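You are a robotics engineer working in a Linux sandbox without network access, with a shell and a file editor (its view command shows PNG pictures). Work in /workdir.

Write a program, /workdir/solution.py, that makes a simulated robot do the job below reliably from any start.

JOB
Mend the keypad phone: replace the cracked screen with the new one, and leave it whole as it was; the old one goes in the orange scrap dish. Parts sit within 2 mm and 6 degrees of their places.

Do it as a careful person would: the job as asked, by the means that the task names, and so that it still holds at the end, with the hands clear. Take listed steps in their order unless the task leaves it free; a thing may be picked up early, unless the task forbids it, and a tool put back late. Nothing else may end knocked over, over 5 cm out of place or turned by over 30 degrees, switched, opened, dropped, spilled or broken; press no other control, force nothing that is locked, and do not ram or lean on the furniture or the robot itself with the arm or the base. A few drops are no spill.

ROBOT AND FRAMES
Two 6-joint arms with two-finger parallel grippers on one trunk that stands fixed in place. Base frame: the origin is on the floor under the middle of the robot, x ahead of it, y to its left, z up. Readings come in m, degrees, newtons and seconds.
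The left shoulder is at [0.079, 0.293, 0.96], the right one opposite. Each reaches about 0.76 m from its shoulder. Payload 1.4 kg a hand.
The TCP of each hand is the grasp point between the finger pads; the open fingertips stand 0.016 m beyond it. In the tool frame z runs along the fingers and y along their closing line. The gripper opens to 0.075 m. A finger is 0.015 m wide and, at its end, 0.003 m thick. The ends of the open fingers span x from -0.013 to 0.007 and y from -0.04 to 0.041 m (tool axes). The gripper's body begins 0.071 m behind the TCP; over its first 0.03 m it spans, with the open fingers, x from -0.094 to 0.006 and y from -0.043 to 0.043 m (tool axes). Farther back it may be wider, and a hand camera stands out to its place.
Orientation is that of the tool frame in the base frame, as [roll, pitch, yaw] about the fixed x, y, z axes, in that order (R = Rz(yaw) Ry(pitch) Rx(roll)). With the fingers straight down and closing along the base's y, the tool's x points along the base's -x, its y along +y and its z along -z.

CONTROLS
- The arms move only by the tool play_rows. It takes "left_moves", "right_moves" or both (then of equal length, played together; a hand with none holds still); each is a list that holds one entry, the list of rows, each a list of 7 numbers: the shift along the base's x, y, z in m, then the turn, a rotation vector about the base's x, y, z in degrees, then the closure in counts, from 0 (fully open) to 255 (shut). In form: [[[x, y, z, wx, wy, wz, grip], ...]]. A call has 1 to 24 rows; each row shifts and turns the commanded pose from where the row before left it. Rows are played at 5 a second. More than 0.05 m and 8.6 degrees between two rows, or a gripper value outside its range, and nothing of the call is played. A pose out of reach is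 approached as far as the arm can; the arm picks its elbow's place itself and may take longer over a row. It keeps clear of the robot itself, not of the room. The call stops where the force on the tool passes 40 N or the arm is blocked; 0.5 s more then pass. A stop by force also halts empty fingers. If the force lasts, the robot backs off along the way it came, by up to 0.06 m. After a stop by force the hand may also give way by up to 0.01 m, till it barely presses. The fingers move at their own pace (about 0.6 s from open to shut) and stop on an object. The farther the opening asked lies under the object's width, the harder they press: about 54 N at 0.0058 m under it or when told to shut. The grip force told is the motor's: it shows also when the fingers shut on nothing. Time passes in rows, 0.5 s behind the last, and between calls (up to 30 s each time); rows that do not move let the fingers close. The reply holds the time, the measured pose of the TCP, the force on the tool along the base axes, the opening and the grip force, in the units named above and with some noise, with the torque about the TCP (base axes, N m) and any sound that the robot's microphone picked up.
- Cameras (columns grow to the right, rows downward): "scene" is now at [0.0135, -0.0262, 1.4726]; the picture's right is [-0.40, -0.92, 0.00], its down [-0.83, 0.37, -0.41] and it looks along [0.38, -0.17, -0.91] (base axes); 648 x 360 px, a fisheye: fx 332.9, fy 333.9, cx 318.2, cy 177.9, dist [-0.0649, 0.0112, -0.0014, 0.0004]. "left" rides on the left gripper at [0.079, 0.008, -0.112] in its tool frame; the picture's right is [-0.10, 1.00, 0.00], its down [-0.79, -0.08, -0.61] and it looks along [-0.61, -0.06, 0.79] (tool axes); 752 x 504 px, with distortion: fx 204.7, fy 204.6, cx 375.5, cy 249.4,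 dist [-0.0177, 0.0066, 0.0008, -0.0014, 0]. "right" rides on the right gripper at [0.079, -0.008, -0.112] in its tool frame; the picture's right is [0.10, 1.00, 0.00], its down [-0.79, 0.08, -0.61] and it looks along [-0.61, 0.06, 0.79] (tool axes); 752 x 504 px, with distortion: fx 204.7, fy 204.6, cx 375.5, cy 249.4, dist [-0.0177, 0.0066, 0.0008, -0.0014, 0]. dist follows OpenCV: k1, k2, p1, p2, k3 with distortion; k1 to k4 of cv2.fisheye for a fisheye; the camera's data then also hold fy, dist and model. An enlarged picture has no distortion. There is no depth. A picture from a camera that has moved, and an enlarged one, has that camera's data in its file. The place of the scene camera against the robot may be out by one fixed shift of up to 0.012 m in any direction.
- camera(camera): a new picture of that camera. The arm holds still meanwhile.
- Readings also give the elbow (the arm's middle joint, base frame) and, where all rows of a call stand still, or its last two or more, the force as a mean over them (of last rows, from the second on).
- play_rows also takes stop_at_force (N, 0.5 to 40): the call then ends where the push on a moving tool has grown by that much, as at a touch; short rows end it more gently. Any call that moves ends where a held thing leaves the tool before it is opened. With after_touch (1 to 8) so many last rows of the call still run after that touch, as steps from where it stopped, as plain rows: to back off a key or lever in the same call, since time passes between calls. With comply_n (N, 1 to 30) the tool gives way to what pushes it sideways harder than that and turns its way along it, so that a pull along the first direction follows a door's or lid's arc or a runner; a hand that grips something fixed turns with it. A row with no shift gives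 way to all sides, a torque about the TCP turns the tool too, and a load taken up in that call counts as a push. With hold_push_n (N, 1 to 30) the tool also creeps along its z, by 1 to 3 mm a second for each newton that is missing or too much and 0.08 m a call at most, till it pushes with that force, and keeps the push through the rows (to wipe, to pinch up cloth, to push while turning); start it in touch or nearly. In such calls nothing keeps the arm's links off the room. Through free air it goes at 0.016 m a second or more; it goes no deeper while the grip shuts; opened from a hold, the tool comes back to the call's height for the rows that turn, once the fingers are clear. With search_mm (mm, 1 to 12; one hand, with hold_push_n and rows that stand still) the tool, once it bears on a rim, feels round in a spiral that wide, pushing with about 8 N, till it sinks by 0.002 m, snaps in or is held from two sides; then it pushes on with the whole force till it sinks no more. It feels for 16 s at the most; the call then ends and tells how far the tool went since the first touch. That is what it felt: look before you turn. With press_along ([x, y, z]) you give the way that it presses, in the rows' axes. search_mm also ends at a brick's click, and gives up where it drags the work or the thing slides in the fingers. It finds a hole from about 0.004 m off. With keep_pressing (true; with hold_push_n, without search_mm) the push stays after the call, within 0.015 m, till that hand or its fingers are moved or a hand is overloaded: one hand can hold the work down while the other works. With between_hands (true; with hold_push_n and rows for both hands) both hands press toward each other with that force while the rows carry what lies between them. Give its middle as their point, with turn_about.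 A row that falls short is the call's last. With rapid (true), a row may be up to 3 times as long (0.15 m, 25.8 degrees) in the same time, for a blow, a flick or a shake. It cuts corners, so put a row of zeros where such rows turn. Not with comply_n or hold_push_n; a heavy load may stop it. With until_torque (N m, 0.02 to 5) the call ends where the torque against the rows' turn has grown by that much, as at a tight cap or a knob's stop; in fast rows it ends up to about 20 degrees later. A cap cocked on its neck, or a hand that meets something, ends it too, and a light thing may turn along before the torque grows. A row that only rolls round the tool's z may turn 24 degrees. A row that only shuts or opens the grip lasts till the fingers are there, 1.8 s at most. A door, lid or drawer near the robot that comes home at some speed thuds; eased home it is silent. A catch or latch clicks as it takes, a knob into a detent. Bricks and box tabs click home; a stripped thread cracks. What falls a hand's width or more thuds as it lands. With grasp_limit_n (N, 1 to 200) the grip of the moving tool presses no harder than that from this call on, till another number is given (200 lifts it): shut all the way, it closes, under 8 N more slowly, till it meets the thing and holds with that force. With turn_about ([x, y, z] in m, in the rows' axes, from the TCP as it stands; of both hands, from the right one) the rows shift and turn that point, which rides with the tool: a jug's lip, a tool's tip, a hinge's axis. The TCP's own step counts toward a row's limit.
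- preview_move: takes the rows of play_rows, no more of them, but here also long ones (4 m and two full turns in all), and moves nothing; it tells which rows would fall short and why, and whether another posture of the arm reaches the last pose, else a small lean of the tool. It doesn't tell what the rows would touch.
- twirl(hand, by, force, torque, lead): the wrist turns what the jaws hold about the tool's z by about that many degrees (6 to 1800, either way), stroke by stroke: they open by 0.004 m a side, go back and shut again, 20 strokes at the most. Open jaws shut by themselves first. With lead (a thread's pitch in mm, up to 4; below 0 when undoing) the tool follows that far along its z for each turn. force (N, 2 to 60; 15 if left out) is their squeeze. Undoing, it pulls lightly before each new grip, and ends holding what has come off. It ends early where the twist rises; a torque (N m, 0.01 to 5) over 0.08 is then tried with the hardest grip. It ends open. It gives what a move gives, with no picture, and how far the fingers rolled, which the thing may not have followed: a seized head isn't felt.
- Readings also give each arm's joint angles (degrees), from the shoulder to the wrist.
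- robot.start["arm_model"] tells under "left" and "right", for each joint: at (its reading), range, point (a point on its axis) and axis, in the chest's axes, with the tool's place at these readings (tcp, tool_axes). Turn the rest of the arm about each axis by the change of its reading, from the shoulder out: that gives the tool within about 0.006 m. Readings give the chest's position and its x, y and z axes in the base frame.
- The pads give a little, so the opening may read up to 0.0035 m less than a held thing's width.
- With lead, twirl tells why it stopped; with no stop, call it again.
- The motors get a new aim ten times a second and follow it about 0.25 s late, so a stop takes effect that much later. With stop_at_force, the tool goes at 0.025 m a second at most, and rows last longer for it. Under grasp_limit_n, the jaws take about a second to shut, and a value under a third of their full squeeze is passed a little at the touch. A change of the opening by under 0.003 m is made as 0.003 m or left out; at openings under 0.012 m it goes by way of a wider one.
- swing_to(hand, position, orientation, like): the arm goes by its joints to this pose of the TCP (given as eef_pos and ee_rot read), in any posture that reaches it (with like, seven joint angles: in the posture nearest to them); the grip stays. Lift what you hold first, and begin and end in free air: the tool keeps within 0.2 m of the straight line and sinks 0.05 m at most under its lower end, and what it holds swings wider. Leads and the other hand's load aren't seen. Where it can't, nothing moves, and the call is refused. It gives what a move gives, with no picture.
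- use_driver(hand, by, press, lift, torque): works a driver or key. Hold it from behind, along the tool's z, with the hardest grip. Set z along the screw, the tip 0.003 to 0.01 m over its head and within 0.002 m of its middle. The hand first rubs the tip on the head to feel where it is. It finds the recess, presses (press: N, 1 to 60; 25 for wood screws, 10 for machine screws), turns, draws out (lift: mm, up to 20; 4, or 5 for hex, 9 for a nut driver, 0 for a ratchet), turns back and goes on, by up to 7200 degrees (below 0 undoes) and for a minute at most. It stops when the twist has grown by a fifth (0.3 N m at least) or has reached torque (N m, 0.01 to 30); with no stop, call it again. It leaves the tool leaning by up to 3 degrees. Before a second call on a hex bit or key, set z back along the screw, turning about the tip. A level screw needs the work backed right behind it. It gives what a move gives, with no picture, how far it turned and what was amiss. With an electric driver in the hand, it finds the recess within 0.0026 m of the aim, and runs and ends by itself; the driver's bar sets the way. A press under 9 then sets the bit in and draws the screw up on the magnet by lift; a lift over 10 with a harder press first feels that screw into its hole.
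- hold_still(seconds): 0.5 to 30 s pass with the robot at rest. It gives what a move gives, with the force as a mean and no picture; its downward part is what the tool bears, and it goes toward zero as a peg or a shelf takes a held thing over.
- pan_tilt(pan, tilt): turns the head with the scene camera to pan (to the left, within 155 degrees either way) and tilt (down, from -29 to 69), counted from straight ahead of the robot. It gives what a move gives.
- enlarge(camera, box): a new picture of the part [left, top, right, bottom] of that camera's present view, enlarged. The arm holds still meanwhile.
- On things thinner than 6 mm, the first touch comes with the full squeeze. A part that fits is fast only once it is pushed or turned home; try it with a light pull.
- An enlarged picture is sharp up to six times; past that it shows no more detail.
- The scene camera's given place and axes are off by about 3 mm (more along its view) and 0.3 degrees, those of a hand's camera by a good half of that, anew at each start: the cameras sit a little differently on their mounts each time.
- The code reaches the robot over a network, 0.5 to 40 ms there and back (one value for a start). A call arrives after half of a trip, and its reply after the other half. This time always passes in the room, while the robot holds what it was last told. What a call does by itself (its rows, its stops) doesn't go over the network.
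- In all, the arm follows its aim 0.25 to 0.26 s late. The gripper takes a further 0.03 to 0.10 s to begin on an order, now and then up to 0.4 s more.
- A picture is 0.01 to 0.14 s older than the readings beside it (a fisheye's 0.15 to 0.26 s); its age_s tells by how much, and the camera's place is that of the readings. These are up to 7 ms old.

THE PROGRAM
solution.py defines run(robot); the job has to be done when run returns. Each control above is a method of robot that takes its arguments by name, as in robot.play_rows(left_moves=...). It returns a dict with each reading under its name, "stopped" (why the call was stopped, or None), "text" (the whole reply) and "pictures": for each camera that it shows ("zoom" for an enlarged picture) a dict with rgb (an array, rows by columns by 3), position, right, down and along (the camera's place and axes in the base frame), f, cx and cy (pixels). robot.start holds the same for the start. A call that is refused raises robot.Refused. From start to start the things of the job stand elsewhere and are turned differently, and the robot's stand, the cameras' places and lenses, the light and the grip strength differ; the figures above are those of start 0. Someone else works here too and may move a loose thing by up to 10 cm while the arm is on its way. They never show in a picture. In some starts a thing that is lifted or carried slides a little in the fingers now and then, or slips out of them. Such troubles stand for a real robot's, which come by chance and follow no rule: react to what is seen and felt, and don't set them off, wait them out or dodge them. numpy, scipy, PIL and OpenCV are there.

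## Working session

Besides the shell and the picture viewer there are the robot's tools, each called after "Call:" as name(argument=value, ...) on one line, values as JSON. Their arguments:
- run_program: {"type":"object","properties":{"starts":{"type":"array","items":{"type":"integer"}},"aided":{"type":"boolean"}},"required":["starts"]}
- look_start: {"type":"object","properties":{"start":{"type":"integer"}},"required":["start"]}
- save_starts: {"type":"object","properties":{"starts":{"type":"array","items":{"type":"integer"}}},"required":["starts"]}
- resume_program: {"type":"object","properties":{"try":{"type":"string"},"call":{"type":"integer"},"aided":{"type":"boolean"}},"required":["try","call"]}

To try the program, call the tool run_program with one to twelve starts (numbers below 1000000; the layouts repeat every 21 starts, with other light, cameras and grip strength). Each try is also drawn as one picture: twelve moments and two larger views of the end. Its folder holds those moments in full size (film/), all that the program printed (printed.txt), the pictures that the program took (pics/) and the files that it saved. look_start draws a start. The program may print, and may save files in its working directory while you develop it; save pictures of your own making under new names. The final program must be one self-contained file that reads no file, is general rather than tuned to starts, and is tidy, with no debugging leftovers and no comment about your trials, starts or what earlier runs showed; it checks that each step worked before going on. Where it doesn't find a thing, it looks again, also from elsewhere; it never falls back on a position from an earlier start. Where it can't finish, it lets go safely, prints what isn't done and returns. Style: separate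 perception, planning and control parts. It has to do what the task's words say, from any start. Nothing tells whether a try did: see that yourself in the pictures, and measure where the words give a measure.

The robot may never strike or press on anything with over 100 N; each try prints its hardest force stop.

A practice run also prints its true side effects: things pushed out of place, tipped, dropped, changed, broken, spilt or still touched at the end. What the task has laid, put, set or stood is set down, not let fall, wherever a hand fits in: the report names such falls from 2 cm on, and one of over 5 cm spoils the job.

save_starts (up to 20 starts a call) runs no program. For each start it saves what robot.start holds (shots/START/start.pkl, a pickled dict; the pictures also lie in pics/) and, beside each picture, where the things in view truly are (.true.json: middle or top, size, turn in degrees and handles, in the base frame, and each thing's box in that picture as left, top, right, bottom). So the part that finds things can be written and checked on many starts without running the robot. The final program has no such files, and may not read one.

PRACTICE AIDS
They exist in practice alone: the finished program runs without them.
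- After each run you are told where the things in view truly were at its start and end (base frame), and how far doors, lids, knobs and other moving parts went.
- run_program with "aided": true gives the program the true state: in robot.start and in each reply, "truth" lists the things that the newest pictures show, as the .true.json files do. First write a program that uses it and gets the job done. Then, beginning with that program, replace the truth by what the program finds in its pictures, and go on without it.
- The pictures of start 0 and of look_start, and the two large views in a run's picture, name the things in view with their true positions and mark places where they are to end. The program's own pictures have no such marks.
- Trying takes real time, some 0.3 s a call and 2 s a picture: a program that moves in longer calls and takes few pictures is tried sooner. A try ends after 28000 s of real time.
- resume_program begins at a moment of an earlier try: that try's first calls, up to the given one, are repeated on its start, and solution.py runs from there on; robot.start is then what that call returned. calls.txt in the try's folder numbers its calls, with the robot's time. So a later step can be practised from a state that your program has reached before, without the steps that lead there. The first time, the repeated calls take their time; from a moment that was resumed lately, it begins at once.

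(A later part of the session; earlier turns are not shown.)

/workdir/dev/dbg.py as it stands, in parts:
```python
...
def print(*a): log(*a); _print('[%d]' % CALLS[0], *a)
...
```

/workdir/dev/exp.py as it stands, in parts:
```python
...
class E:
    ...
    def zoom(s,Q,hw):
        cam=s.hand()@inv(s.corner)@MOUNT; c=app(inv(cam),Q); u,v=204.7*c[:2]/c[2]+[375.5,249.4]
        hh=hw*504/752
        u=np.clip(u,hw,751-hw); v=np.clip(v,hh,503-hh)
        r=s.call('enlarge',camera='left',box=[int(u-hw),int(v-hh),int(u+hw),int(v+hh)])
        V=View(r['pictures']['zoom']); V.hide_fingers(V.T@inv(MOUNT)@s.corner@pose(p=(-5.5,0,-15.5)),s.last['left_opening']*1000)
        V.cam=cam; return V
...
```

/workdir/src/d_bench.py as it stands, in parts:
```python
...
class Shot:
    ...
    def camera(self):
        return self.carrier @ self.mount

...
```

```bash
cd /workdir; cat src/h_job.py dev/dbg.py dev/draw.py dev/build.sh dev/res.sh dev/mont.py dev/dv.py
```

```text
# ======================================================================================
# The job
# ======================================================================================

TROUBLES = (Interrupted, Missed, Lost)


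class Job:
    def __init__(self, robot):
        self.bench = Bench(robot)
        self.left, self.right = Hand(robot, "left", self.bench), Hand(robot, "right", self.bench)
        self.hand = self.left
        self.steps = [
            ("find the things", None, self.survey),
            ("check the hand's camera", None, self.calibrate),
            ("take off the cover", "cover", lambda: self.park("cover")),
            ("take off the frame", "frame", self.rest_frame),
            ("put the cracked screen in the dish", "cracked screen", self.scrap_screen),
            ("put in the new screen", "new screen", lambda: self.put_back("new screen")),
            ("press the frame back on", "frame", lambda: self.put_back("frame")),
            ("press the cover back on", "cover", lambda: self.put_back("cover")),
        ]

    def survey(self):
        self.left.retract()
        self.right.retract()
        self.bench.survey()

    def calibrate(self):
        self.use(self.left, self.bench.vise).calibrate()

    def use(self, hand, place):
        """Bring a hand to the bench, with the other one out of its way."""
        if hand is not self.hand:
            self.hand.retract()
        self.hand = hand
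        if not hand.at_work:
            hand.come_in(place)
        return hand

    def take(self, hand, name, onward):
        if self.use(hand, self.bench.things[name].pose).held is None:
            hand.pick(name, onward)
        return hand

    def park(self, name, hands=None):
        """Lay a part on the bare table, in reach of the hands."""
        chains = [hand.arm.chain for hand in hands or [self.hand]]
        places = free_places(self.bench, name, (0, -45, -90))
        place = next((place for place in places[:400] if all(reaches(chain, [place]) for chain in chains)), None)
        if place is None:
            raise Missed(f"there is no room for the {name}")
        self.take(self.hand, name, [place]).set_down(place)

    def rest_frame(self):
        place = self.bench.things["mat"].pose @ FRAME_REST
        if reaches(self.left.arm.chain, [place]):
            self.take(self.left, "frame", [place]).put_on("mat", FRAME_REST, 20)
        else:
            self.park("frame")

    def scrap_screen(self):
        """Where the dish is too far for the left hand, the screen changes hands by way of the table."""
        name, things = "cracked screen", self.bench.things
        hand, spot = self.left, spot_in_dish(self.left.arm.chain, things["dish"].pose)
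        if spot is None or self.right.held:
            hand, spot = self.right, spot_in_dish(self.right.arm.chain, things["dish"].pose)
            if spot is None:
                raise Missed("the dish is out of reach")
            if not hand.held and (self.left.held or name in self.bench.seated
                                  or not reaches(hand.arm.chain, [things[name].pose])):
                self.use(self.left, self.bench.vise)
                self.park(name, [self.left, self.right])
        self.take(hand, name, [things["dish"].pose @ spot]).put_on("dish", spot, 35)
        if not self.bench.in_dish(name):
            raise Missed("the cracked screen does not lie in the dish")

    def put_back(self, name):
        self.take(self.left, name, [self.bench.vise @ PARTS[name].seat]).insert()

    def views_of(self, thing):
        """Wide pictures of a thing's surroundings, from ever new places."""
        bench, hand = self.bench, self.hand
        area = flat(*thing.pose[:2, 3], bench.vise[2, 3])
        if hand.at_work:
            if not hand.held:
                hand.rise(bench.vise[2, 3] + 100)
            yield bench.cameras.from_hand(hand.arm, square(area, 130)), 130
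        if not hand.held:
            hand.retract()
        for head in bench.HEAD_POSES[:2]:
            bench.cameras.turn_head(*head)
            yield bench.cameras.from_head(square(area, 160)), 150
        yield bench.cameras.from_head(square(bench.vise, 300)), 290

    def look_for(self, name):
        if not any(self.bench.scan(shot, self.bench.things[name], span, 1.5)
                   for shot, span in self.views_of(self.bench.things[name])):
            raise Lost(name)

    def recover(self, part, trouble):
        """Get clear after a mishap and find out how things lie now."""
        hand, bench = self.hand, self.bench
        missing = {trouble.name} & set(bench.things) if isinstance(trouble, Lost) else set()
        hand.arm.relax()
        if hand.held and not hand.feels(hand.held):
            missing.add(hand.held)
            hand.forget_load()
            hand.arm.jaws(PARTS[part].width + 9)
        if hand.at_work:
            hand.rise(carrying_height(bench))
        for name in missing - {hand.held}:
            self.look_for(name)

    def attempt(self, part, step):
        trouble = None
        for _ in range(6):
            try:
                if trouble:
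                    self.recover(part, trouble)
                step()
                return True
            except TROUBLES as error:
                trouble = error
                print(f"Trouble: {error}.")
        return False

    def finish(self):
        """Put down what a hand still holds, and take the hands away."""
        if self.hand.held:
            self.attempt(self.hand.held, lambda: self.hand.held and self.park(self.hand.held))
        self.attempt(None, self.hand.retract)

    def run(self):
        todo = list(self.steps)
        while todo and self.attempt(*todo[0][1:]):
            todo.pop(0)
        self.finish()
        print("Not done: " + "; ".join(step[0] for step in todo) + "." if todo else "The phone is mended.")


def run(robot):
    Job(robot).run()

import pickle, time, base64, zlib
np.set_printoptions(precision=2, suppress=True, linewidth=200)
CALLS = [0]
LOG = open('log.txt', 'w')
_print = print
def log(*a): _print('[%d]' % CALLS[0], *[round(x, 2) if isinstance(x, float) else x for x in a], file=LOG, flush=True)
def print(*a): log(*a); _print('[%d]' % CALLS[0], *a)
class Counted:
    def __init__(s, robot): s._r = robot; s.start = robot.start; s.Refused = robot.Refused; s.last = robot.start
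    def __getattr__(s, n):
        f = getattr(s._r, n)
        def g(**k):
            CALLS[0] += 1; s.last = r = f(**k); return r
        return g
SHOTS = []
_fh, _fd, _fit, _find = Cameras.from_hand, Cameras.from_head, Shot.fit, Shot.find
def _flush():
    while SHOTS:
        sh = SHOTS.pop(0); best = {}
        for t, carrier, T in sh.fits:
            if t.match >= best.get(t.name, (t,))[0].match: best[t.name] = (t, T)
        s2 = Shot(sh.view, np.eye(4)); ths = [replace(t, pose=T, held=False) for t, T in best.values()]
        cv2.imwrite('v%03d.jpg' % sh.call, draw(s2, ths, text=str(sh.call))[:, :, ::-1])
def _new(f):
    def g(*a, **k):
        _flush(); sh = f(*a, **k); sh.fits = []; sh.call = CALLS[0]; SHOTS.append(sh); return sh
    return g
Cameras.from_hand, Cameras.from_head = _new(_fh), _new(_fd)
def _fit2(self, thing, others=()):
    r = _fit(self, thing, others)
    if hasattr(self, 'fits'): self.fits.append((r, self.carrier, self.seen(r)))
    return r
Shot.fit = _fit2
def freeze(job):
    bench = job.bench
    d = dict(calls=CALLS[0], steps=job.left_steps, side=job.hand.arm.side, bench=dict(vise=bench.vise, table=bench.table, seated=bench.seated, things={k: (t.pose, t.held, t.match) for k, t in bench.things.items()},
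             lenses={k: {a: (b.shape if a == 'rgb' else b) for a, b in v.items()} for k, v in bench.cameras.lenses.items()}),
             hands=[dict(hand={k: v for k, v in h.__dict__.items() if k not in ('arm', 'bench')}, chain=h.arm.chain.__dict__, friction=h.arm.friction.__dict__, arm={k: v for k, v in h.arm.__dict__.items() if k not in ('robot', 'chain', 'friction')}) for h in (job.left, job.right)])
    open('state%03d.txt' % CALLS[0], 'w').write(base64.b64encode(zlib.compress(pickle.dumps(d))).decode())
def thaw(robot, text):
    d = pickle.loads(zlib.decompress(base64.b64decode(text))); CALLS[0] = d['calls']; b = d['bench']
    new = lambda c, dd: (lambda o: (o.__dict__.update(dd), o)[1])(c.__new__(c))
    lenses = {k: {a: (np.zeros(x) if a == 'rgb' else x) for a, x in v.items()} for k, v in b['lenses'].items()}
    shapes = dict(mat=MAT, dish=DISH, keypad=KEYPAD, **{k: p.shape for k, p in PARTS.items() if k != 'keypad'})
    bench = new(Bench, dict(vise=b['vise'], table=b['table'], seated=b['seated'], cameras=new(Cameras, dict(robot=robot, lenses=lenses)),
                            things={k: Thing(k, shapes[k], p, LOOSE, h, m) for k, (p, h, m) in b['things'].items()}))
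    hands = {h['arm']['side']: new(Hand, dict(h['hand'], bench=bench, arm=new(Arm, dict(h['arm'], robot=robot, chain=new(Chain, h['chain']), friction=new(Friction, h['friction']))))) for h in d['hands']}
    g = globals(); B, H = Bench, Hand
    g['Bench'], g['Hand'] = (lambda r: bench), (lambda r, side, b: hands[side])
    job = Job(robot); g['Bench'], g['Hand'] = B, H
    job.hand = hands[d['side']]; job.steps = job.steps[len(job.steps) - d['steps']:]
    return job
def run(robot):
    robot = Counted(robot); job = thaw(robot, STATE) if 'STATE' in globals() else Job(robot)
    def wrap(i, text, f):
        def g(*a):
            job.left_steps = n - i; log('==', text, robot.last.get('time_s'))
            if job.bench.vise is not None: freeze(job)
            return f(*a)
        return g
    n = len(job.steps); job.steps = [(*s[:-1], wrap(i, s[0], s[-1])) for i, s in enumerate(job.steps)]
    try: job.run()
    finally: _flush(); log('cpu', time.process_time())

np.set_printoptions(precision=2, suppress=True, linewidth=200)
def draw(shot, things=(), carrier=None, text=''):
    v = shot.view
    im = (np.clip(cv2.cvtColor(v.lab, cv2.COLOR_Lab2RGB), 0, 1) * 255).astype(np.uint8)
    cs, _ = cv2.findContours(v.clear, cv2.RETR_LIST, cv2.CHAIN_APPROX_SIMPLE); cv2.drawContours(im, cs, -1, (160, 160, 0), 1)
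    carrier = shot.carrier if carrier is None else carrier
    placed = [(t.shape, inverse(shot.mount if t.held else carrier @ shot.mount) @ t.pose) for t in things]
    for i, (shape, T) in enumerate(placed):
        tr = Trace(v, shape, T, placed[:i] + placed[i + 1:], 3)
        if not len(tr.points): continue
        miss, w, _ = tr.compare(T)
        for (x, y), m, ww in zip(tr.base, miss, w):
            cv2.circle(im, (int(x * 16), int(y * 16)), 20, (0, 255, 255) if abs(m) < 1.3 and ww > 0 else (255, 0, 255), -1, cv2.LINE_AA, 4)
    cv2.putText(im, text + ' ' + ' '.join('%s %.2f' % (t.name[:6], t.match) for t in things), (5, 18), 0, .55, (0, 255, 0), 1, cv2.LINE_AA)
    return im
#!/bin/bash
# usage: build.sh [extra files...]
cd /workdir; cat src/*.py "$@" > solution.py
#!/bin/bash
# usage: res.sh run state [script]
cd /workdir; echo "STATE='$(cat runs/$1/state$2.txt)'" > /tmp/state.py; dev/build.sh dev/draw.py dev/dbg.py /tmp/state.py $3
import sys
from PIL import Image, ImageDraw
out=sys.argv[1]; cols=int(sys.argv[2]); fs=sys.argv[3:]
ims=[Image.open(f).convert('RGB') for f in fs]
w=max(i.width for i in ims); h=max(i.height for i in ims)
rows=(len(ims)+cols-1)//cols
W=Image.new('RGB',(w*cols,h*rows))
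for i,im in enumerate(ims):
    W.paste(im,((i%cols)*w,(i//cols)*h)); ImageDraw.Draw(W).text(((i%cols)*w+4,(i//cols)*h+4),'/'.join(fs[i].split('/')[-3:]),fill=(0,255,0))
if W.width>2000: W=W.resize((2000,int(W.height*2000/W.width)),Image.LANCZOS)
W.save(out)
import pickle,glob,time,sys
for f in sorted(glob.glob('/workdir/src/*.py')): exec(compile(open(f).read(),f,'exec'))
exec(open('/workdir/dev/draw.py').read())
def load(run):
    D=pickle.load(open(f'/workdir/runs/{run}/shots.pkl','rb')); out=[]
    for s in D['shots']:
        v=View.__new__(View); v.lab=s['lab'].astype(np.float32); v.f=s['f']; v.centre=s['centre']; v.clear=s['clear']
        out.append(Shot(v,s['carrier'],s['mount'])); out[-1].opening=s['opening']
    return D['truth'],out
def montage(ims,cols,out='/tmp/m.png',W=2000):
    h=max(i.shape[0] for i in ims); w=max(i.shape[1] for i in ims); rows=-(-len(ims)//cols)
    M=np.zeros((h*rows,w*cols,3),np.uint8)
    for k,i in enumerate(ims): M[k//cols*h:k//cols*h+i.shape[0],k%cols*w:k%cols*w+i.shape[1]]=i
    if M.shape[1]>W: M=cv2.resize(M,None,fx=W/M.shape[1],fy=W/M.shape[1],interpolation=cv2.INTER_AREA)
    cv2.imwrite(out,M[:,:,::-1])
```

```bash
cd /workdir; cat runs/031_start0/log.txt | cut -c1-220 | head -120; echo; ls runs/031_start0 | head -100 | tr '\n' ' '
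```

```text
[0] == find the things 0.0
[6] == check the hand's camera None
[17] == take off the cover None
[28] grip cover 47.0 3.74 [ 0.32 -0.34  0.56  0.1   0.18 -0.03] [ 0.3  -0.24  0.62  0.15  0.21 -0.02]
[38] touch cover [-0.07  0.64  0.5   0.13  0.1  -0.05]
[42] == take off the frame None
[53] grip frame 42.6 2.71 [-0.59  0.21 -0.2   0.11  0.69  0.05] [ 0.1  -0.06  0.43  0.04  0.53  0.1 ]
[58] Trouble: the mat is not where it was expected.
[61] == take off the frame None
[68] touch frame [-0.77 -0.3  -2.37  0.06  0.34 -0.08]
[72] == put the cracked screen in the dish None
[81] grip cracked screen 33.1 2.06 [-0.39  0.22  0.17 -0.14  0.1  -0.2 ] [-0.35 -0.22  0.6  -0.28  0.1  -0.18]
[90] touch cracked screen [-0.39  0.2   0.27  0.12  0.1  -0.1 ]
[94] == put in the new screen None
[104] grip new screen 33.1 2.87 [ 0.17  0.1   0.75 -0.18 -0.23  0.05] [ 0.63 -0.6   1.38 -0.21 -0.24  0.03]
[111] grip new screen 33.1 2.39 [ 0.76 -0.61  1.11  0.03  1.28  0.2 ] [ 0.89 -0.61  0.83  0.05  1.27  0.16]
[120] sink new screen [ 0.28 -0.28  1.45  0.51 -0.35 -0.13] [ 2.58 -4.92 32.73] 0.96
[122] sink new screen [-0.01 -0.29  0.96 -0.1  -0.44 -0.02] [ 2.63 -4.88 32.36] 0.96
[127] seated new screen 0.91 0.92 [-0.04  0.03  0.11 -0.12 -0.12 -0.06]
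[127] == press the frame back on None
[136] grip frame 42.6 3.08 [ 1.24 -0.1   0.83  0.08  0.13 -0.01] [ 1.68 -0.07  0.88  0.12  0.02 -0.15]
[156] sink frame [ 2.02 -0.92  3.04  0.28  0.13  0.02] [ 5.76 -5.29 24.01] 0.92
[158] sink frame [ 0.53 -0.23  1.04  0.36 -0.34  0.01] [ 5.79 -5.24 23.97] 0.95
[159] press 8 [-0.58  0.11  0.02  0.16 -0.09 -0.01] 
[160] press 14 [-1.12  0.41 -0.53  0.16  0.11 -0.02] 
[161] press 20 [-1.82  0.77 -1.41  0.07 -0.09 -0.05] 
[162] press 26 [-5.47  2.64 -7.56  0.55  0.85 -0.04] 
[163] Trouble: stopped in row 6 (left hand): the arm was blocked; the commanded pose is now the measured one.
[165] == press the frame back on 250.7
[176] sink frame [ 0.42  0.16  0.75 -0.46 -1.   -0.05] [ 7.   -3.02 23.91] 0.75
[177] press 8 [-0.26  0.47  0.19  0.07  0.05 -0.11] 
[178] press 14 [-1.19 -0.08 -0.54 -0.1   0.25 -0.32] 
[179] press 20 [-2.35 -0.15 -1.34 -0.09  0.64 -0.38] 
[180] press 26 [-6.68  1.5  -8.4   0.3   1.74 -0.44] 
[181] Trouble: stopped in row 5 (left hand): the arm was blocked (hand on something outside); the commanded pose is now the measured one.
[183] == press the frame back on 277.3
[202] sink frame [-0.15  0.05  1.11  0.24 -0.33  0.07] [ 6.74 -2.53 23.98] 0.96
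[204] sink frame [ 0.28 -0.22  1.15  0.26 -0.36  0.07] [ 6.73 -2.52 24.  ] 0.96
[227] sink frame [ 0.47  0.09  0.99  0.07 -0.12  0.08] [ 6.77 -2.53 23.98] 0.97
[228] press 8 [-0.61  0.59 -0.21  0.04  0.44 -0.15] 
[229] press 14 [-1.03  0.78 -0.97  0.14  0.63 -0.16] 
[230] press 20 [-1.63  1.09 -1.72  0.16  0.68 -0.16] 
[231] press 26 [-5.88  2.69 -8.62  0.73  2.13 -0.21] 
[232] Trouble: stopped in row 4 (left hand): the arm was blocked (hand on something outside); the commanded pose is now the measured one.
[234] == press the frame back on 355.4
[245] sink frame [ 0.52 -0.23  3.18 -0.16 -0.38 -0.01] [ 6.75 -2.54 23.9 ] 0.97
[247] sink frame [ 0.5  -0.19  0.98 -0.29 -0.39  0.03] [ 6.74 -2.52 23.89] 0.96
[248] press 8 [-0.33  0.24  0.18  0.02  0.23  0.03] 
[249] press 14 [-1.15  0.34 -0.42  0.17  0.7  -0.03] 
[250] press 20 [-1.68  0.1  -1.38  0.18  1.   -0.1 ] 
[251] press 26 [-6.22  1.76 -8.04  0.58  2.2  -0.16] 
[252] Trouble: stopped in row 4 (left hand): the arm was blocked (hand on something outside); the commanded pose is now the measured one.
[254] == press the frame back on 388.6
[279] sink frame [ 0.32 -0.36  1.1   0.39  0.28 -0.28] [ 6.85 -2.39 23.29] 0.97
[281] sink frame [ 0.36 -0.41  1.12  0.43  0.6   0.12] [ 6.8  -2.4  23.36] 0.97
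[299] sink frame [ 0.04 -0.05  1.37  0.76 -0.27  0.1 ] [ 6.82 -2.38 23.33] 0.94
[301] sink frame [ 0.58 -0.32  1.37  0.7  -0.49  0.11] [ 6.8  -2.38 23.34] 0.93
[310] sink frame [ 0.22 -0.55  1.11 -0.14  0.19 -0.06] [ 6.77 -2.25 23.32] 0.95
[312] sink frame [ 0.46 -0.36  1.   -0.02  0.15  0.23] [ 6.76 -2.33 23.33] 0.96
[313] press 8 [-0.13  0.02  0.21  0.21  0.51  0.11] 
[314] press 14 [-0.85  0.13 -0.22  0.44  1.09  0.05] 
[315] press 20 [-1.69  0.2  -1.22  0.54  1.49 -0.02] 
[316] press 26 [-6.18  1.12 -7.84  0.95  3.08 -0.17] 
[317] Trouble: stopped in row 1 (left hand): the arm was blocked (hand on something outside); the commanded pose is now the measured one.
[319] == press the frame back on 492.0
[344] sink frame [ 0.39  0.11  1.23  0.   -0.83 -0.  ] [ 6.85 -2.21 22.63] 0.96
[346] sink frame [ 0.55 -0.17  1.23  0.01 -0.77 -0.02] [ 6.88 -2.22 22.6 ] 0.95
[357] sink frame [ 0.44 -0.16  1.19 -0.19 -0.62 -0.01] [ 6.86 -2.19 22.61] 0.94
[359] sink frame [ 0.52 -0.19  1.13 -0.08 -0.41 -0.01] [ 6.87 -2.19 22.6 ] 0.95
[380] sink frame [ 0.55 -0.33  1.16 -0.23 -0.75 -0.22] [ 6.85 -2.2  22.61] 0.98
[382] sink frame [ 0.46 -0.32  1.14 -0.12 -0.39  0.11] [ 6.84 -2.16 22.62] 0.96
[391] sink frame [ 0.37 -0.02  1.11 -0.02 -0.28  0.1 ] [ 6.89 -2.2  22.58] 0.96
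[393] sink frame [ 0.49 -0.11  1.13  0.   -0.3   0.08] [ 6.88 -2.21 22.6 ] 0.95
[401] sink frame [ 0.42 -0.23  1.15  0.04 -0.32  0.07] [ 6.85 -2.15 22.62] 0.95
[403] sink frame [ 0.47 -0.2   1.2   0.04 -0.16  0.09] [ 6.81 -2.16 22.65] 0.88
[411] sink frame [ 0.45 -0.16  1.18  0.14 -0.44 -0.16] [ 6.87 -2.21 22.64] 0.94
[413] sink frame [ 0.46 -0.25  1.19  0.13 -0.19  0.06] [ 6.84 -2.13 22.63] 0.93
[419] sink frame [ 0.51 -0.22  1.07  0.26  0.25  0.07] [ 6.85 -2.26 22.63] 0.9
[420] press 8 [-0.59 -0.24 -0.4   0.3   0.61 -0.17] 
[421] press 14 [-1.54 -0.41 -1.26  0.32  1.4  -0.35] 
[422] press 20 [-2.41  0.   -2.22  0.62  2.   -0.38] 
[423] Trouble: stopped in row 6 (left hand): the arm was blocked (hand on something outside); the commanded pose is now the measured one.
[423] Trouble: there is no room for the frame.
[425] Trouble: there is no room for the frame.
[427] Trouble: there is no room for the frame.
[429] Trouble: there is no room for the frame.
[431] Trouble: there is no room for the frame.
[433] Trouble: there is no room for the frame.
[435] Not done: press the frame back on; press the cover back on.
[435] cpu 30.55

calls.txt film film.png log.txt pics printed.txt solution.py state006.txt state017.txt state042.txt state061.txt state072.txt state094.txt state127.txt state165.txt state183.txt state234.txt state254.txt state319.txt v005.jpg v006.jpg v008.jpg v011.jpg v013.jpg v015.jpg v017.jpg v021.jpg v023.jpg v030.jpg v035.jpg v042.jpg v047.jpg v049.jpg v055.jpg v058.jpg v061.jpg v063.jpg v065.jpg v072.jpg v076.jpg v078.jpg v083.jpg v085.jpg v087.jpg v094.jpg v098.jpg v100.jpg v107.jpg v113.jpg v116.jpg v118.jpg v120.jpg v122.jpg v126.jpg v127.jpg v131.jpg v133.jpg v138.jpg v141.jpg v143.jpg v148.jpg v152.jpg v154.jpg v156.jpg v158.jpg v167.jpg v169.jpg v171.jpg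 v174.jpg v176.jpg v185.jpg v187.jpg v192.jpg v197.jpg v200.jpg v202.jpg v204.jpg v208.jpg v213.jpg v218.jpg v223.jpg v227.jpg v236.jpg v238.jpg v243.jpg v245.jpg v247.jpg v256.jpg v258.jpg v263.jpg v268.jpg v273.jpg v279.jpg v281.jpg v285.jpg v290.jpg v294.jpg v297.jpg v299.jpg v301.jpg 
```

```bash
cd /workdir; cat runs/031_start1/log.txt | cut -c1-220 | head -120; echo; ls runs/031_start1 | tr '\n' ' '
```

```text
[0] == find the things 0.0
[6] == check the hand's camera None
[17] == take off the cover None
[28] grip cover 46.8 2.77 [-0.27 -0.13 -0.43  0.21  0.04  0.12] [-0.16 -0.22 -0.33  0.21  0.06  0.13]
[36] touch cover [ 1.3  -1.52  6.43 -0.36 -0.41  0.11]
[40] == take off the frame None
[52] grip frame 42.8 3.3 [1.33 0.95 0.26 0.09 0.7  0.23] [ 1.78  0.1   0.99 -0.11  0.69  0.17]
[62] touch frame [-0.06  0.62 -2.35  0.26  0.34 -0.03]
[66] == put the cracked screen in the dish None
[76] grip cracked screen 33.2 1.73 [-0.91 -0.33  0.09 -0.08 -0.34 -0.06] [-0.87 -0.32  0.3  -0.06 -0.3  -0.09]
[84] touch cracked screen [-0.11  0.62 -0.05 -0.07  0.1   0.18]
[88] == put in the new screen None
[100] grip new screen 33.2 2.09 [ 1.66 -0.99  0.77 -0.1   0.43 -0.04] [ 1.49 -0.96  0.57 -0.1   0.43 -0.05]
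[111] sink new screen [ 1.43 -0.86  1.58 -0.26 -0.75 -0.05] [ 1.09 -1.96  7.76] 0.97
[113] sink new screen [ 1.2  -0.52  1.33 -0.1  -0.46 -0.13] [ 1.09 -1.96  7.77] 0.97
[121] sink new screen [ 1.06 -0.76  1.39 -0.12 -0.27 -0.11] [ 1.1  -1.96  7.66] 0.97
[123] sink new screen [ 1.1  -0.79  1.47 -0.12 -0.19 -0.07] [ 1.09 -1.94  7.66] 0.97
[137] sink new screen [ 1.13 -0.76  1.51  0.04 -0.05 -0.09] [ 1.11 -1.98  7.63] 0.97
[139] sink new screen [ 1.14 -0.77  1.59  0.06  0.06 -0.09] [ 1.11 -1.97  7.61] 0.97
[147] sink new screen [ 1.41 -0.9   1.55  0.02 -0.06 -0.05] [ 1.1  -1.95  7.42] 0.97
[149] sink new screen [ 1.48 -0.8   1.62  0.11  0.08 -0.48] [ 1.11 -1.99  7.38] 0.97
[157] sink new screen [ 0.17  0.02  0.59 -0.05 -0.   -0.07] [ 1.12 -1.97  7.37] 0.97
[162] seated new screen 0.97 0.96 [-0.49 -0.07 -0.42 -0.17  1.09  0.1 ]
[162] == press the frame back on None
[171] grip frame 42.8 2.49 [-0.9   0.86  0.28  0.32  0.61 -0.15] [-0.52  0.75  0.23  0.24  0.34 -0.16]
[180] sink frame [ 0.15 -0.18 -0.31  0.09  0.12 -0.32] [ 9.6  -2.99  3.29] 0.97
[181] press 8 [-0.34  0.08 -1.9   0.05  0.04 -0.32] 
[182] press 14 [-1.24  0.16 -3.59 -0.01  0.62 -0.24] snap
[187] seated frame 0.79 0.99 [ 0.02 -0.37 -1.42 -0.19  0.42 -0.1 ]
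[187] Trouble: the frame does not lie flat in its place.
[188] == press the frame back on 292.2
[198] grip frame 42.8 1.16 [-0.43  0.23 -1.02  0.05  0.19 -0.06] [ 0.4  -0.26 -1.05 -0.03  0.03 -0.  ]
[206] sink frame [-0.24 -0.05  0.05 -0.01 -0.08 -0.06] [ 8.9  -1.36  4.  ] 0.98
[207] press 8 [-0.83  0.22 -1.09  0.1   0.11 -0.09] 
[208] press 14 [-0.69  0.57 -2.31  0.28  0.22 -0.12] snap
[213] seated frame 0.8 0.99 [-0.1  -0.08 -1.18 -0.58  0.11 -0.06]
[213] Trouble: the frame does not lie flat in its place.
[214] == press the frame back on 325.7
[223] grip frame 42.8 2.99 [ 0.38 -0.51  0.38 -0.06  0.06  0.21] [ 0.71 -0.4   0.78  0.03  0.06  0.21]
[236] sink frame [ 0.45 -0.22 -0.39  0.35  0.24 -0.06] [ 7.95 -3.33  4.  ] 0.98
[237] press 8 [-0.28  0.02 -1.8   0.18  0.02 -0.09] 
[238] press 14 [-0.93  0.2  -3.62  0.18  0.13 -0.08] snap
[243] seated frame 0.79 0.99 [-0.04  0.01 -1.34 -0.8   0.33  0.05]
[243] Trouble: the frame does not lie flat in its place.
[244] == press the frame back on 362.7
[252] grip frame 42.8 3.2 [ 0.39 -0.32  0.82 -0.04  0.44  0.07] [ 0.34 -0.3   0.94 -0.08  0.36  0.07]
[262] sink frame [-0.09 -0.25  0.22  0.09 -0.22  0.05] [ 8.31 -3.24  3.85] 0.99
[263] press 8 [-0.91 -0.1  -0.55  0.16  0.05  0.2 ] 
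[264] press 14 [-1.16  0.15 -1.46  0.27  0.19  0.17] 
[265] press 20 [-1.43  0.34 -3.19  0.32  0.27  0.11] snap
[270] seated frame 0.79 0.99 [-0.2  -0.   -1.07 -0.72  0.02  0.21]
[270] Trouble: the frame does not lie flat in its place.
[271] == press the frame back on 396.7
[280] grip frame 42.8 2.39 [ 0.41 -0.17 -0.02 -0.14  0.23 -0.16] [ 0.49 -0.22  0.16 -0.16  0.19 -0.16]
[291] sink frame [-0.02 -0.27 -0.01 -0.29 -0.02 -0.1 ] [ 8.14 -2.63  3.91] 0.97
[292] press 8 [-0.67  0.17 -0.85 -0.07  0.33 -0.1 ] 
[293] press 14 [-0.89  0.71 -2.51  0.23  0.63 -0.04] snap
[298] seated frame 0.79 0.99 [-0.2  -0.02 -1.11 -0.61 -0.09 -0.02]
[298] Trouble: the frame does not lie flat in its place.
[299] == press the frame back on 430.7
[307] grip frame 42.8 2.81 [-0.79  0.35  0.65  0.12  0.44 -0.05] [-0.79  0.16  0.54  0.06  0.42 -0.03]
[318] sink frame [ 0.22 -0.24 -0.42  0.25  0.19 -0.05] [ 9.64 -3.47  3.51] 0.98
[319] press 8 [-0.4   0.59 -1.64  0.35  0.09 -0.04] 
[320] press 14 [-0.81  0.81 -3.28  0.39  0.16 -0.04] snap
[325] seated frame 0.82 0.99 [-0.13 -0.06 -1.23 -0.62 -0.14 -0.02]
[325] Trouble: the frame does not lie flat in its place.
[327] Not done: press the frame back on; press the cover back on.
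[327] cpu 28.25

calls.txt film film.png log.txt pics printed.txt solution.py state006.txt state017.txt state040.txt state066.txt state088.txt state162.txt state188.txt state214.txt state244.txt state271.txt state299.txt v005.jpg v006.jpg v008.jpg v011.jpg v013.jpg v015.jpg v017.jpg v021.jpg v023.jpg v030.jpg v034.jpg v040.jpg v044.jpg v046.jpg v054.jpg v057.jpg v059.jpg v066.jpg v070.jpg v072.jpg v078.jpg v080.jpg v082.jpg v088.jpg v093.jpg v095.jpg v097.jpg v102.jpg v105.jpg v107.jpg v109.jpg v111.jpg v113.jpg v117.jpg v119.jpg v121.jpg v123.jpg v127.jpg v130.jpg v135.jpg v137.jpg v139.jpg v143.jpg v145.jpg v147.jpg v149.jpg v153.jpg v155.jpg v157.jpg v161.jpg v162.jpg v166.jpg v168.jpg v173.jpg v176.jpg v178.jpg v180.jpg v186.jpg v187.jpg v191.jpg v193.jpg v200.jpg v202.jpg v204.jpg v206.jpg v212.jpg v213.jpg v217.jpg v219.jpg v226.jpg v228.jpg v230.jpg v234.jpg v236.jpg v242.jpg v243.jpg v247.jpg v249.jpg v256.jpg v258.jpg v260.jpg v262.jpg v269.jpg v270.jpg v274.jpg v276.jpg v282.jpg v284.jpg v286.jpg v289.jpg v291.jpg v297.jpg v298.jpg v302.jpg v304.jpg v310.jpg v312.jpg v314.jpg v316.jpg v318.jpg v324.jpg v325.jpg 
```

```bash
cd /workdir; python3 dev/mont.py /tmp/m.png 3 runs/031_start0/v{127,158,176,227}.jpg runs/031_start1/v{180,187}.jpg; cat runs/031_start0/printed.txt | tail -30; sed -n 155,165p runs/031_start0/calls.txt | cut -c1-300
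```

```text
[58] Trouble: the mat is not where it was expected.
[163] Trouble: stopped in row 6 (left hand): the arm was blocked; the commanded pose is now the measured one.
[181] Trouble: stopped in row 5 (left hand): the arm was blocked (hand on something outside); the commanded pose is now the measured one.
[232] Trouble: stopped in row 4 (left hand): the arm was blocked (hand on something outside); the commanded pose is now the measured one.
[252] Trouble: stopped in row 4 (left hand): the arm was blocked (hand on something outside); the commanded pose is now the measured one.
[317] Trouble: stopped in row 1 (left hand): the arm was blocked (hand on something outside); the commanded pose is now the measured one.
[423] Trouble: stopped in row 6 (left hand): the arm was blocked (hand on something outside); the commanded pose is now the measured one.
[423] Trouble: there is no room for the frame.
[425] Trouble: there is no room for the frame.
[427] Trouble: there is no room for the frame.
[429] Trouble: there is no room for the frame.
[431] Trouble: there is no room for the frame.
[433] Trouble: there is no room for the frame.
[435] Not done: press the frame back on; press the cover back on.
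155 233.5 s play_rows
156 233.6 s enlarge
157 238.9 s play_rows
158 239.0 s enlarge
159 241.2 s play_rows
160 242.9 s play_rows
161 244.6 s play_rows
162 246.3 s play_rows
163 248.1 s play_rows
164 249.0 s play_rows
165 250.7 s play_rows
```

View /tmp/m.png

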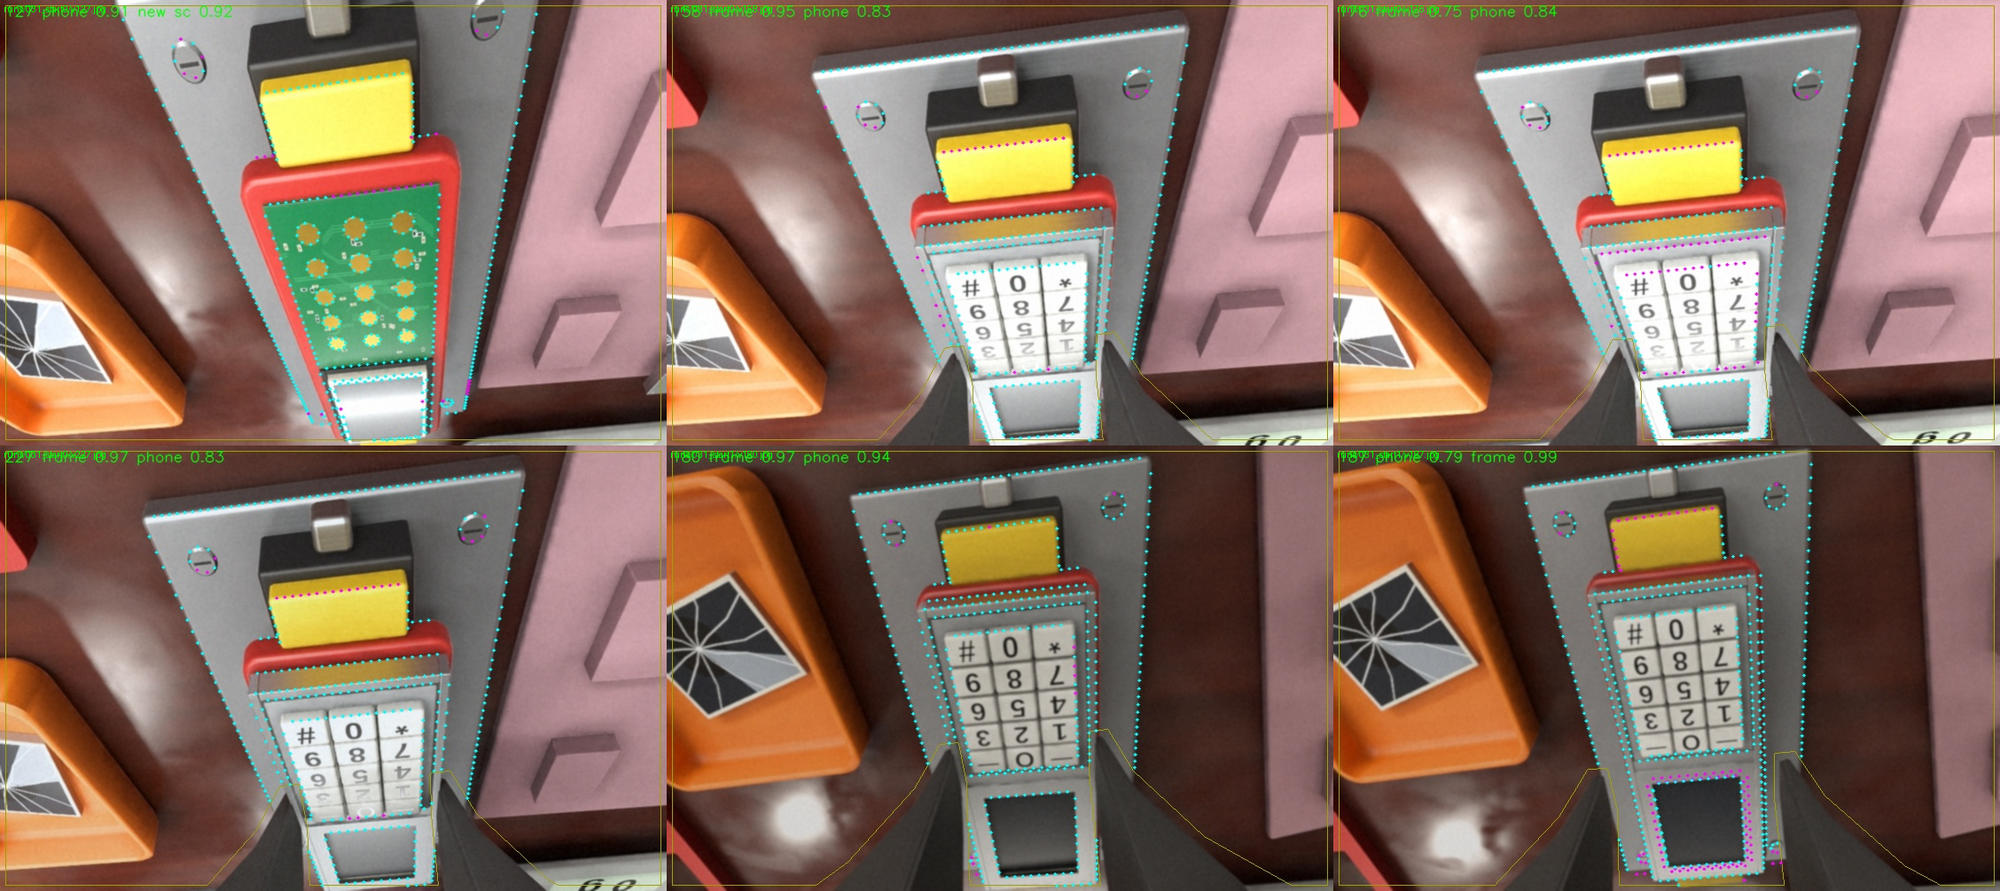

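```bash
cd /workdir; cat dev/e4.py; cat > solution.py <<'E'
def run(robot):
    r = robot.camera(camera="left")
    for t in r["truth"]: print(t)
    r = robot.camera(camera="scene")
    for t in r["truth"]: print(t)
E
ls runs/031_start0/pics | head -5; ls runs/031_start0/pics | wc -l; cat runs/031_start0/pics/$(ls runs/031_start0/pics | grep json | sed -n 30p)
```

```text
def run(robot):
    robot = Counted(robot); (L, R), bench = thaw(robot, STATE); arm = L.arm
    arm.move(moved(arm.hand, np.array([-90, 30, 40, 0, 0, 0])), 60); g = arm.grip
    P = lambda r: np.r_[np.array(r['left_eef_pos']) * 1000, r['left_ee_rot']]
    def go(row, n, calls):
        p0 = P(robot.last)
        for c in range(calls): r = robot.play_rows(left_moves=[[[*[x / 1000 for x in row[:3]], *row[3:], g]] * n])
        log(row, n * calls, 'want', np.array(row) * n * calls, 'got', P(r) - p0)
    go((0, 0, 3, 0, 0, 0), 2, 1)
    go((0, 0, 0.04, 0, 0, 0), 24, 8)
    go((0, 0.04, 0.14, 0, 0, 0.04), 24, 6)
    go((0, -0.04, -0.14, 0, 0, -0.004), 24, 6)
    go((0, 0.0, 0.16, 0, 0, 0.0), 24, 4)
    go((0, 0.0, 0, 0, 0, -0.02), 24, 4)
000_left.json
000_left.png
000_right.json
000_right.png
000_scene.json
240
{"position": [0.3973, 0.0192, 0.8517], "right": [0.3587, 0.9293, 0.0874], "down": [0.3638, -0.2254, 0.9038], "along": [0.8596, -0.2925, -0.419], "f": 853.5, "cx": 389.9, "cy": 409.1, "age_s": 0.1}
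```

Call:
resume_program(try="031_start0", call=160, aided=true)

```text
start 0: the program ran to its end; ended at 243 s after 2 calls; force stops 0; side effects: keypad frame is still touched; picture: runs/032_start0/film.png
truly, at the start (base frame, m): new screen middle [0.539, 0.177, 0.766], turned -92.0 degrees; keypad middle [0.488, 0.1, 0.786], turned -90.0 degrees; front cover middle [0.515, 0.1, 0.784], turned -90.0 degrees; cracked screen middle [0.542, 0.1, 0.783], turned -90.0 degrees; orange scrap dish top [0.515, -0.026, 0.754], turned -92.0 degrees; scrap dish middle [0.515, -0.026, 0.76], turned -92.0 degrees; screen rest middle [0.483, 0.213, 0.757], turned -92.0 degrees
truly, at the end (base frame, m): new screen middle [0.542, 0.1, 0.783], turned -90.0 degrees; keypad middle [0.489, 0.1, 0.787], turned -90.0 degrees; screen frame middle [0.515, 0.1, 0.784], turned -90.0 degrees; front cover middle [0.422, -0.023, 0.754], turned -180.0 degrees; cracked screen middle [0.516, -0.025, 0.756], turned -108.0 degrees; orange scrap dish top [0.515, -0.026, 0.754], turned -92.0 degrees; screen rest middle [0.483, 0.213, 0.757], turned -92.0 degrees; scrap dish middle [0.515, -0.026, 0.76], turned -92.0 degrees; kitchen scale middle [0.72, 0.22, 0.759], turned -90.0 degrees; precision screwdriver middle [0.741, -0.217, 0.758], turned -57.0 degrees; glue tube middle [0.853, -0.098, 0.763], turned -123.0 degrees; scrap parts tub middle [0.91, 0.125, 0.77], turned -90.0 degrees; silicone work mat middle [0.778, -0.202, 0.751], turned -90.0 degrees; good parts tub middle [0.91, 0.25, 0.77], turned -90.0 degrees; tweezers middle [0.735, -0.281, 0.757], turned 22.0 degrees
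truly, parts that move: kitchen scale tare button slides from 0 (shut) to 2 (open) mm: -0 at the start, -0 to -0 on the way, -0 at the end
ork mat', 'centre': [0.778, -0.202, 0.751], 'size': [0.44, 0.29, 0.003], 'yaw': -90.0, 'tilt': 0, 'foot_top_z': [0.75, 0.753]}
{'name': 'good parts tub', 'centre': [0.91, 0.25, 0.77], 'size': [0.107, 0.077, 0.04], 'yaw': -90.0, 'tilt': 0, 'foot_top_z': [0.75, 0.79]}
{'name': 'tweezers', 'centre': [0.735, -0.281, 0.757], 'size': [0.009, 0.004, 0.12], 'yaw': 22.0, 'tilt': 90, 'foot_top_z': [0.752, 0.762]}
{'name': 'new screen', 'centre': [0.542, 0.1, 0.783], 'size': [0.034, 0.044, 0.004], 'yaw': -90.0, 'tilt': 0, 'foot_top_z': [0.781, 0.785]}
{'name': 'keypad', 'centre': [0.489, 0.1, 0.787], 'size': [0.039, 0.049, 0.007], 'yaw': -90.0, 'tilt': 0, 'foot_top_z': [0.784, 0.791]}
{'name': 'screen frame', 'centre': [0.515, 0.1, 0.784], 'size': [0.044, 0.108, 0.006], 'yaw': -90.0, 'tilt': 0, 'foot_top_z': [0.781, 0.788]}
{'name': 'front cover', 'centre': [0.422, -0.023, 0.754], 'size': [0.048, 0.112, 0.008], 'yaw': -180.0, 'tilt': 0, 'foot_top_z': [0.75, 0.758]}
{'name': 'cracked screen', 'centre': [0.516, -0.025, 0.756], 'size': [0.034, 0.044, 0.004], 'yaw': -108.0, 'tilt': 0, 'foot_top_z': [0.754, 0.758]}
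{'name': 'orange scrap dish', 'top': [0.515, -0.026, 0.754], 'size': [0.066, 0.08], 'yaw': -92.0}
{'name': 'screen rest', 'centre': [0.483, 0.213, 0.757], 'size': [0.13, 0.19, 0.014], 'yaw': -92.0, 'tilt': 0, 'foot_top_z': [0.75, 0.764]}
{'name': 'scrap dish', 'centre': [0.515, -0.026, 0.76], 'size': [0.075, 0.09, 0.02], 'yaw': -92.0, 'tilt': 0, 'foot_top_z': [0.75, 0.77]}
{'name': 'kitchen scale', 'centre': [0.72, 0.22, 0.759], 'size': [0.17, 0.22, 0.018], 'yaw': -90.0, 'tilt': 0, 'foot_top_z': [0.75, 0.768]}
{'name': 'precision screwdriver', 'centre': [0.741, -0.217, 0.758], 'size': [0.012, 0.012, 0.123], 'yaw': -57.0, 'tilt': 89, 'foot_top_z': [0.749, 0.767]}
{'name': 'glue tube', 'centre': [0.853, -0.098, 0.763], 'size': [0.02, 0.034, 0.105], 'yaw': -123.0, 'tilt': 90, 'foot_top_z': [0.752, 0.774]}
{'name': 'scrap parts tub', 'centre': [0.91, 0.125, 0.77], 'size': [0.107, 0.077, 0.04], 'yaw': -90.0, 'tilt': 0, 'foot_top_z': [0.75, 0.79]}
{'name': 'silicone work mat', 'centre': [0.778, -0.202, 0.751], 'size': [0.44, 0.29, 0.003], 'yaw': -90.0, 'tilt': 0, 'foot_top_z': [0.75, 0.753]}
{'name': 'good parts tub', 'centre': [0.91, 0.25, 0.77], 'size': [0.107, 0.077, 0.04], 'yaw': -90.0, 'tilt': 0, 'foot_top_z': [0.75, 0.79]}
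{'name': 'tweezers', 'centre': [0.735, -0.281, 0.757], 'size': [0.009, 0.004, 0.12], 'yaw': 22.0, 'tilt': 90, 'foot_top_z': [0.752, 0.762]}
```

```bash
cd /workdir; ls runs/031_start0/pics | grep png | tr '\n' ' ' | cut -c1-700; python3 - <<'E'
from PIL import Image
import glob
fs=sorted(glob.glob('/workdir/runs/031_start0/pics/*zoom.png'))
print([f.split('/')[-1] for f in fs[:45]])
E
```

```text
000_left.png 000_right.png 000_scene.png 005_scene.png 006_zoom.png 007_zoom.png 010_zoom.png 014_zoom.png 016_zoom.png 018_zoom.png 020_zoom.png 025_zoom.png 028_zoom.png 036_zoom.png 043_zoom.png 052_zoom.png 058_zoom.png 060_zoom.png 068_zoom.png 072_zoom.png 075_zoom.png 077_zoom.png 080_zoom.png 088_zoom.png 093_zoom.png 096_zoom.png 102_zoom.png 104_zoom.png 107_zoom.png 115_zoom.png 120_zoom.png 122_zoom.png 130_zoom.png 137_zoom.png 141_zoom.png 143_zoom.png 145_zoom.png 148_zoom.png 152_zoom.png 153_zoom.png 158_zoom.png 160_zoom.png 165_zoom.png 169_zoom.png 171_zoom.png 176_zoom.png 181_zoom.png 183_zoom.png 185_zoom.png 188_zoom.png 198_zoom.png 200_zoom.png 202_zoom.png 205_zoom
['006_zoom.png', '007_zoom.png', '010_zoom.png', '014_zoom.png', '016_zoom.png', '018_zoom.png', '020_zoom.png', '025_zoom.png', '028_zoom.png', '036_zoom.png', '043_zoom.png', '052_zoom.png', '058_zoom.png', '060_zoom.png', '068_zoom.png', '072_zoom.png', '075_zoom.png', '077_zoom.png', '080_zoom.png', '088_zoom.png', '093_zoom.png', '096_zoom.png', '102_zoom.png', '104_zoom.png', '107_zoom.png', '115_zoom.png', '120_zoom.png', '122_zoom.png', '130_zoom.png', '137_zoom.png', '141_zoom.png', '143_zoom.png', '145_zoom.png', '148_zoom.png', '152_zoom.png', '153_zoom.png', '158_zoom.png', '160_zoom.png', '165_zoom.png', '169_zoom.png', '171_zoom.png', '176_zoom.png', '181_zoom.png', '183_zoom.png',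 '185_zoom.png']
```

```bash
cd /workdir; python3 dev/mont.py /tmp/m.png 2 runs/031_start0/pics/{060,185}_zoom.png; python3 -c "
from PIL import Image
im=Image.open('/tmp/m.png'); print(im.size); im.resize((im.width*5//4,im.height*5//4),Image.LANCZOS).save('/tmp/m.png')"; grep -n enlarge runs/031_start0/calls.txt | awk '{print $1}' | cut -d: -f2 | head -50 | tr '\n' ' '
```

```text
(1504, 503)
5 6 8 11 13 15 17 21 23 30 35 42 47 49 55 58 61 63 65 72 76 78 83 85 87 94 98 100 107 113 116 118 120 122 126 127 131 133 138 141 143 148 152 154 156 158 167 169 171 174 
```

View /tmp/m.png

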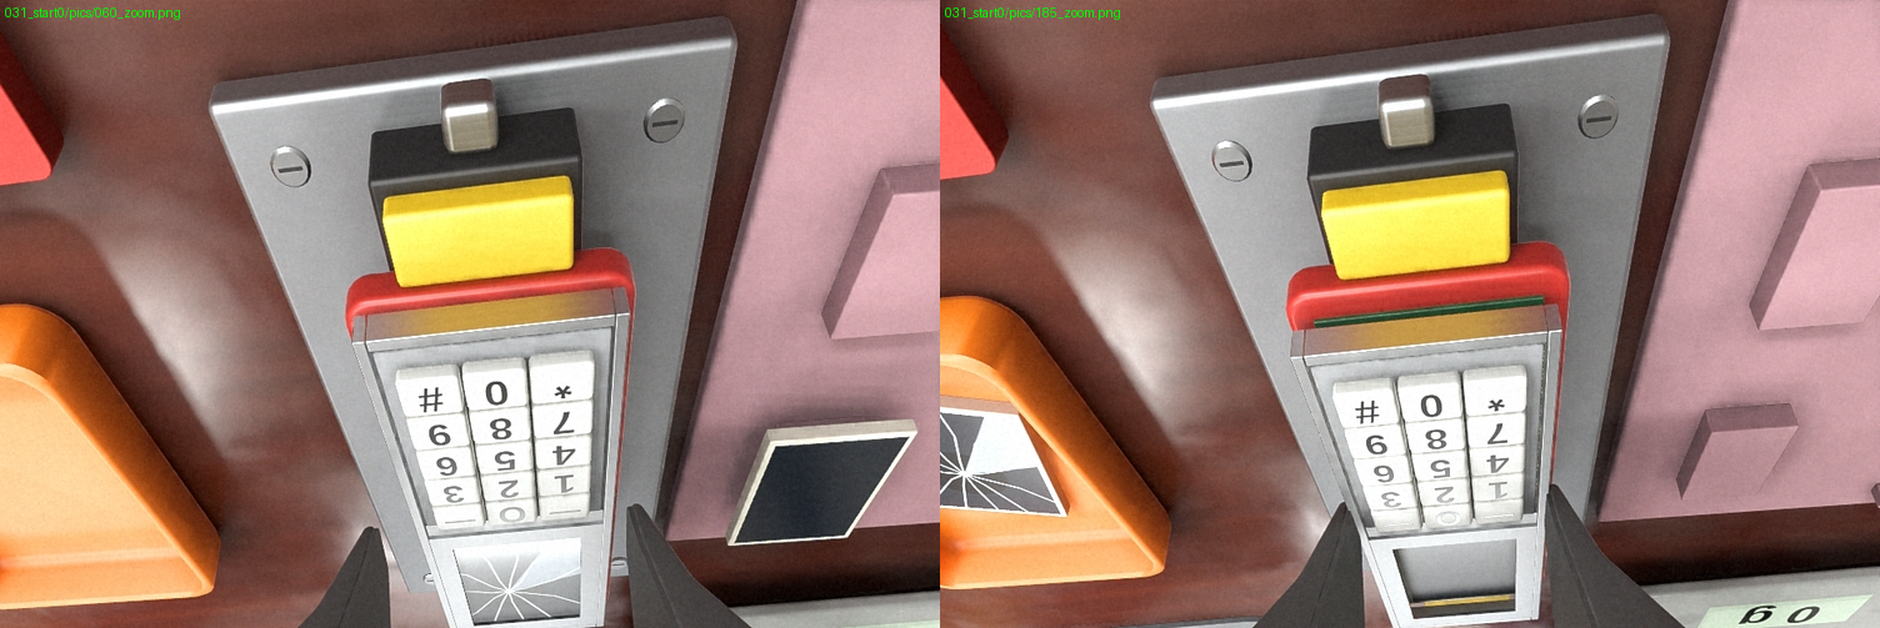

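```bash
cd /workdir; python3 - <<'E'
from PIL import Image
ims=[Image.open(f'runs/031_start0/pics/{n}_zoom.png').crop((250,170,560,503)).resize((930,999),Image.LANCZOS) for n in ('060','188')]
W=Image.new('RGB',(1860,999)); W.paste(ims[0],(0,0)); W.paste(ims[1],(930,0)); W.save('/tmp/m.png')
E
```

```text
(no output)
```

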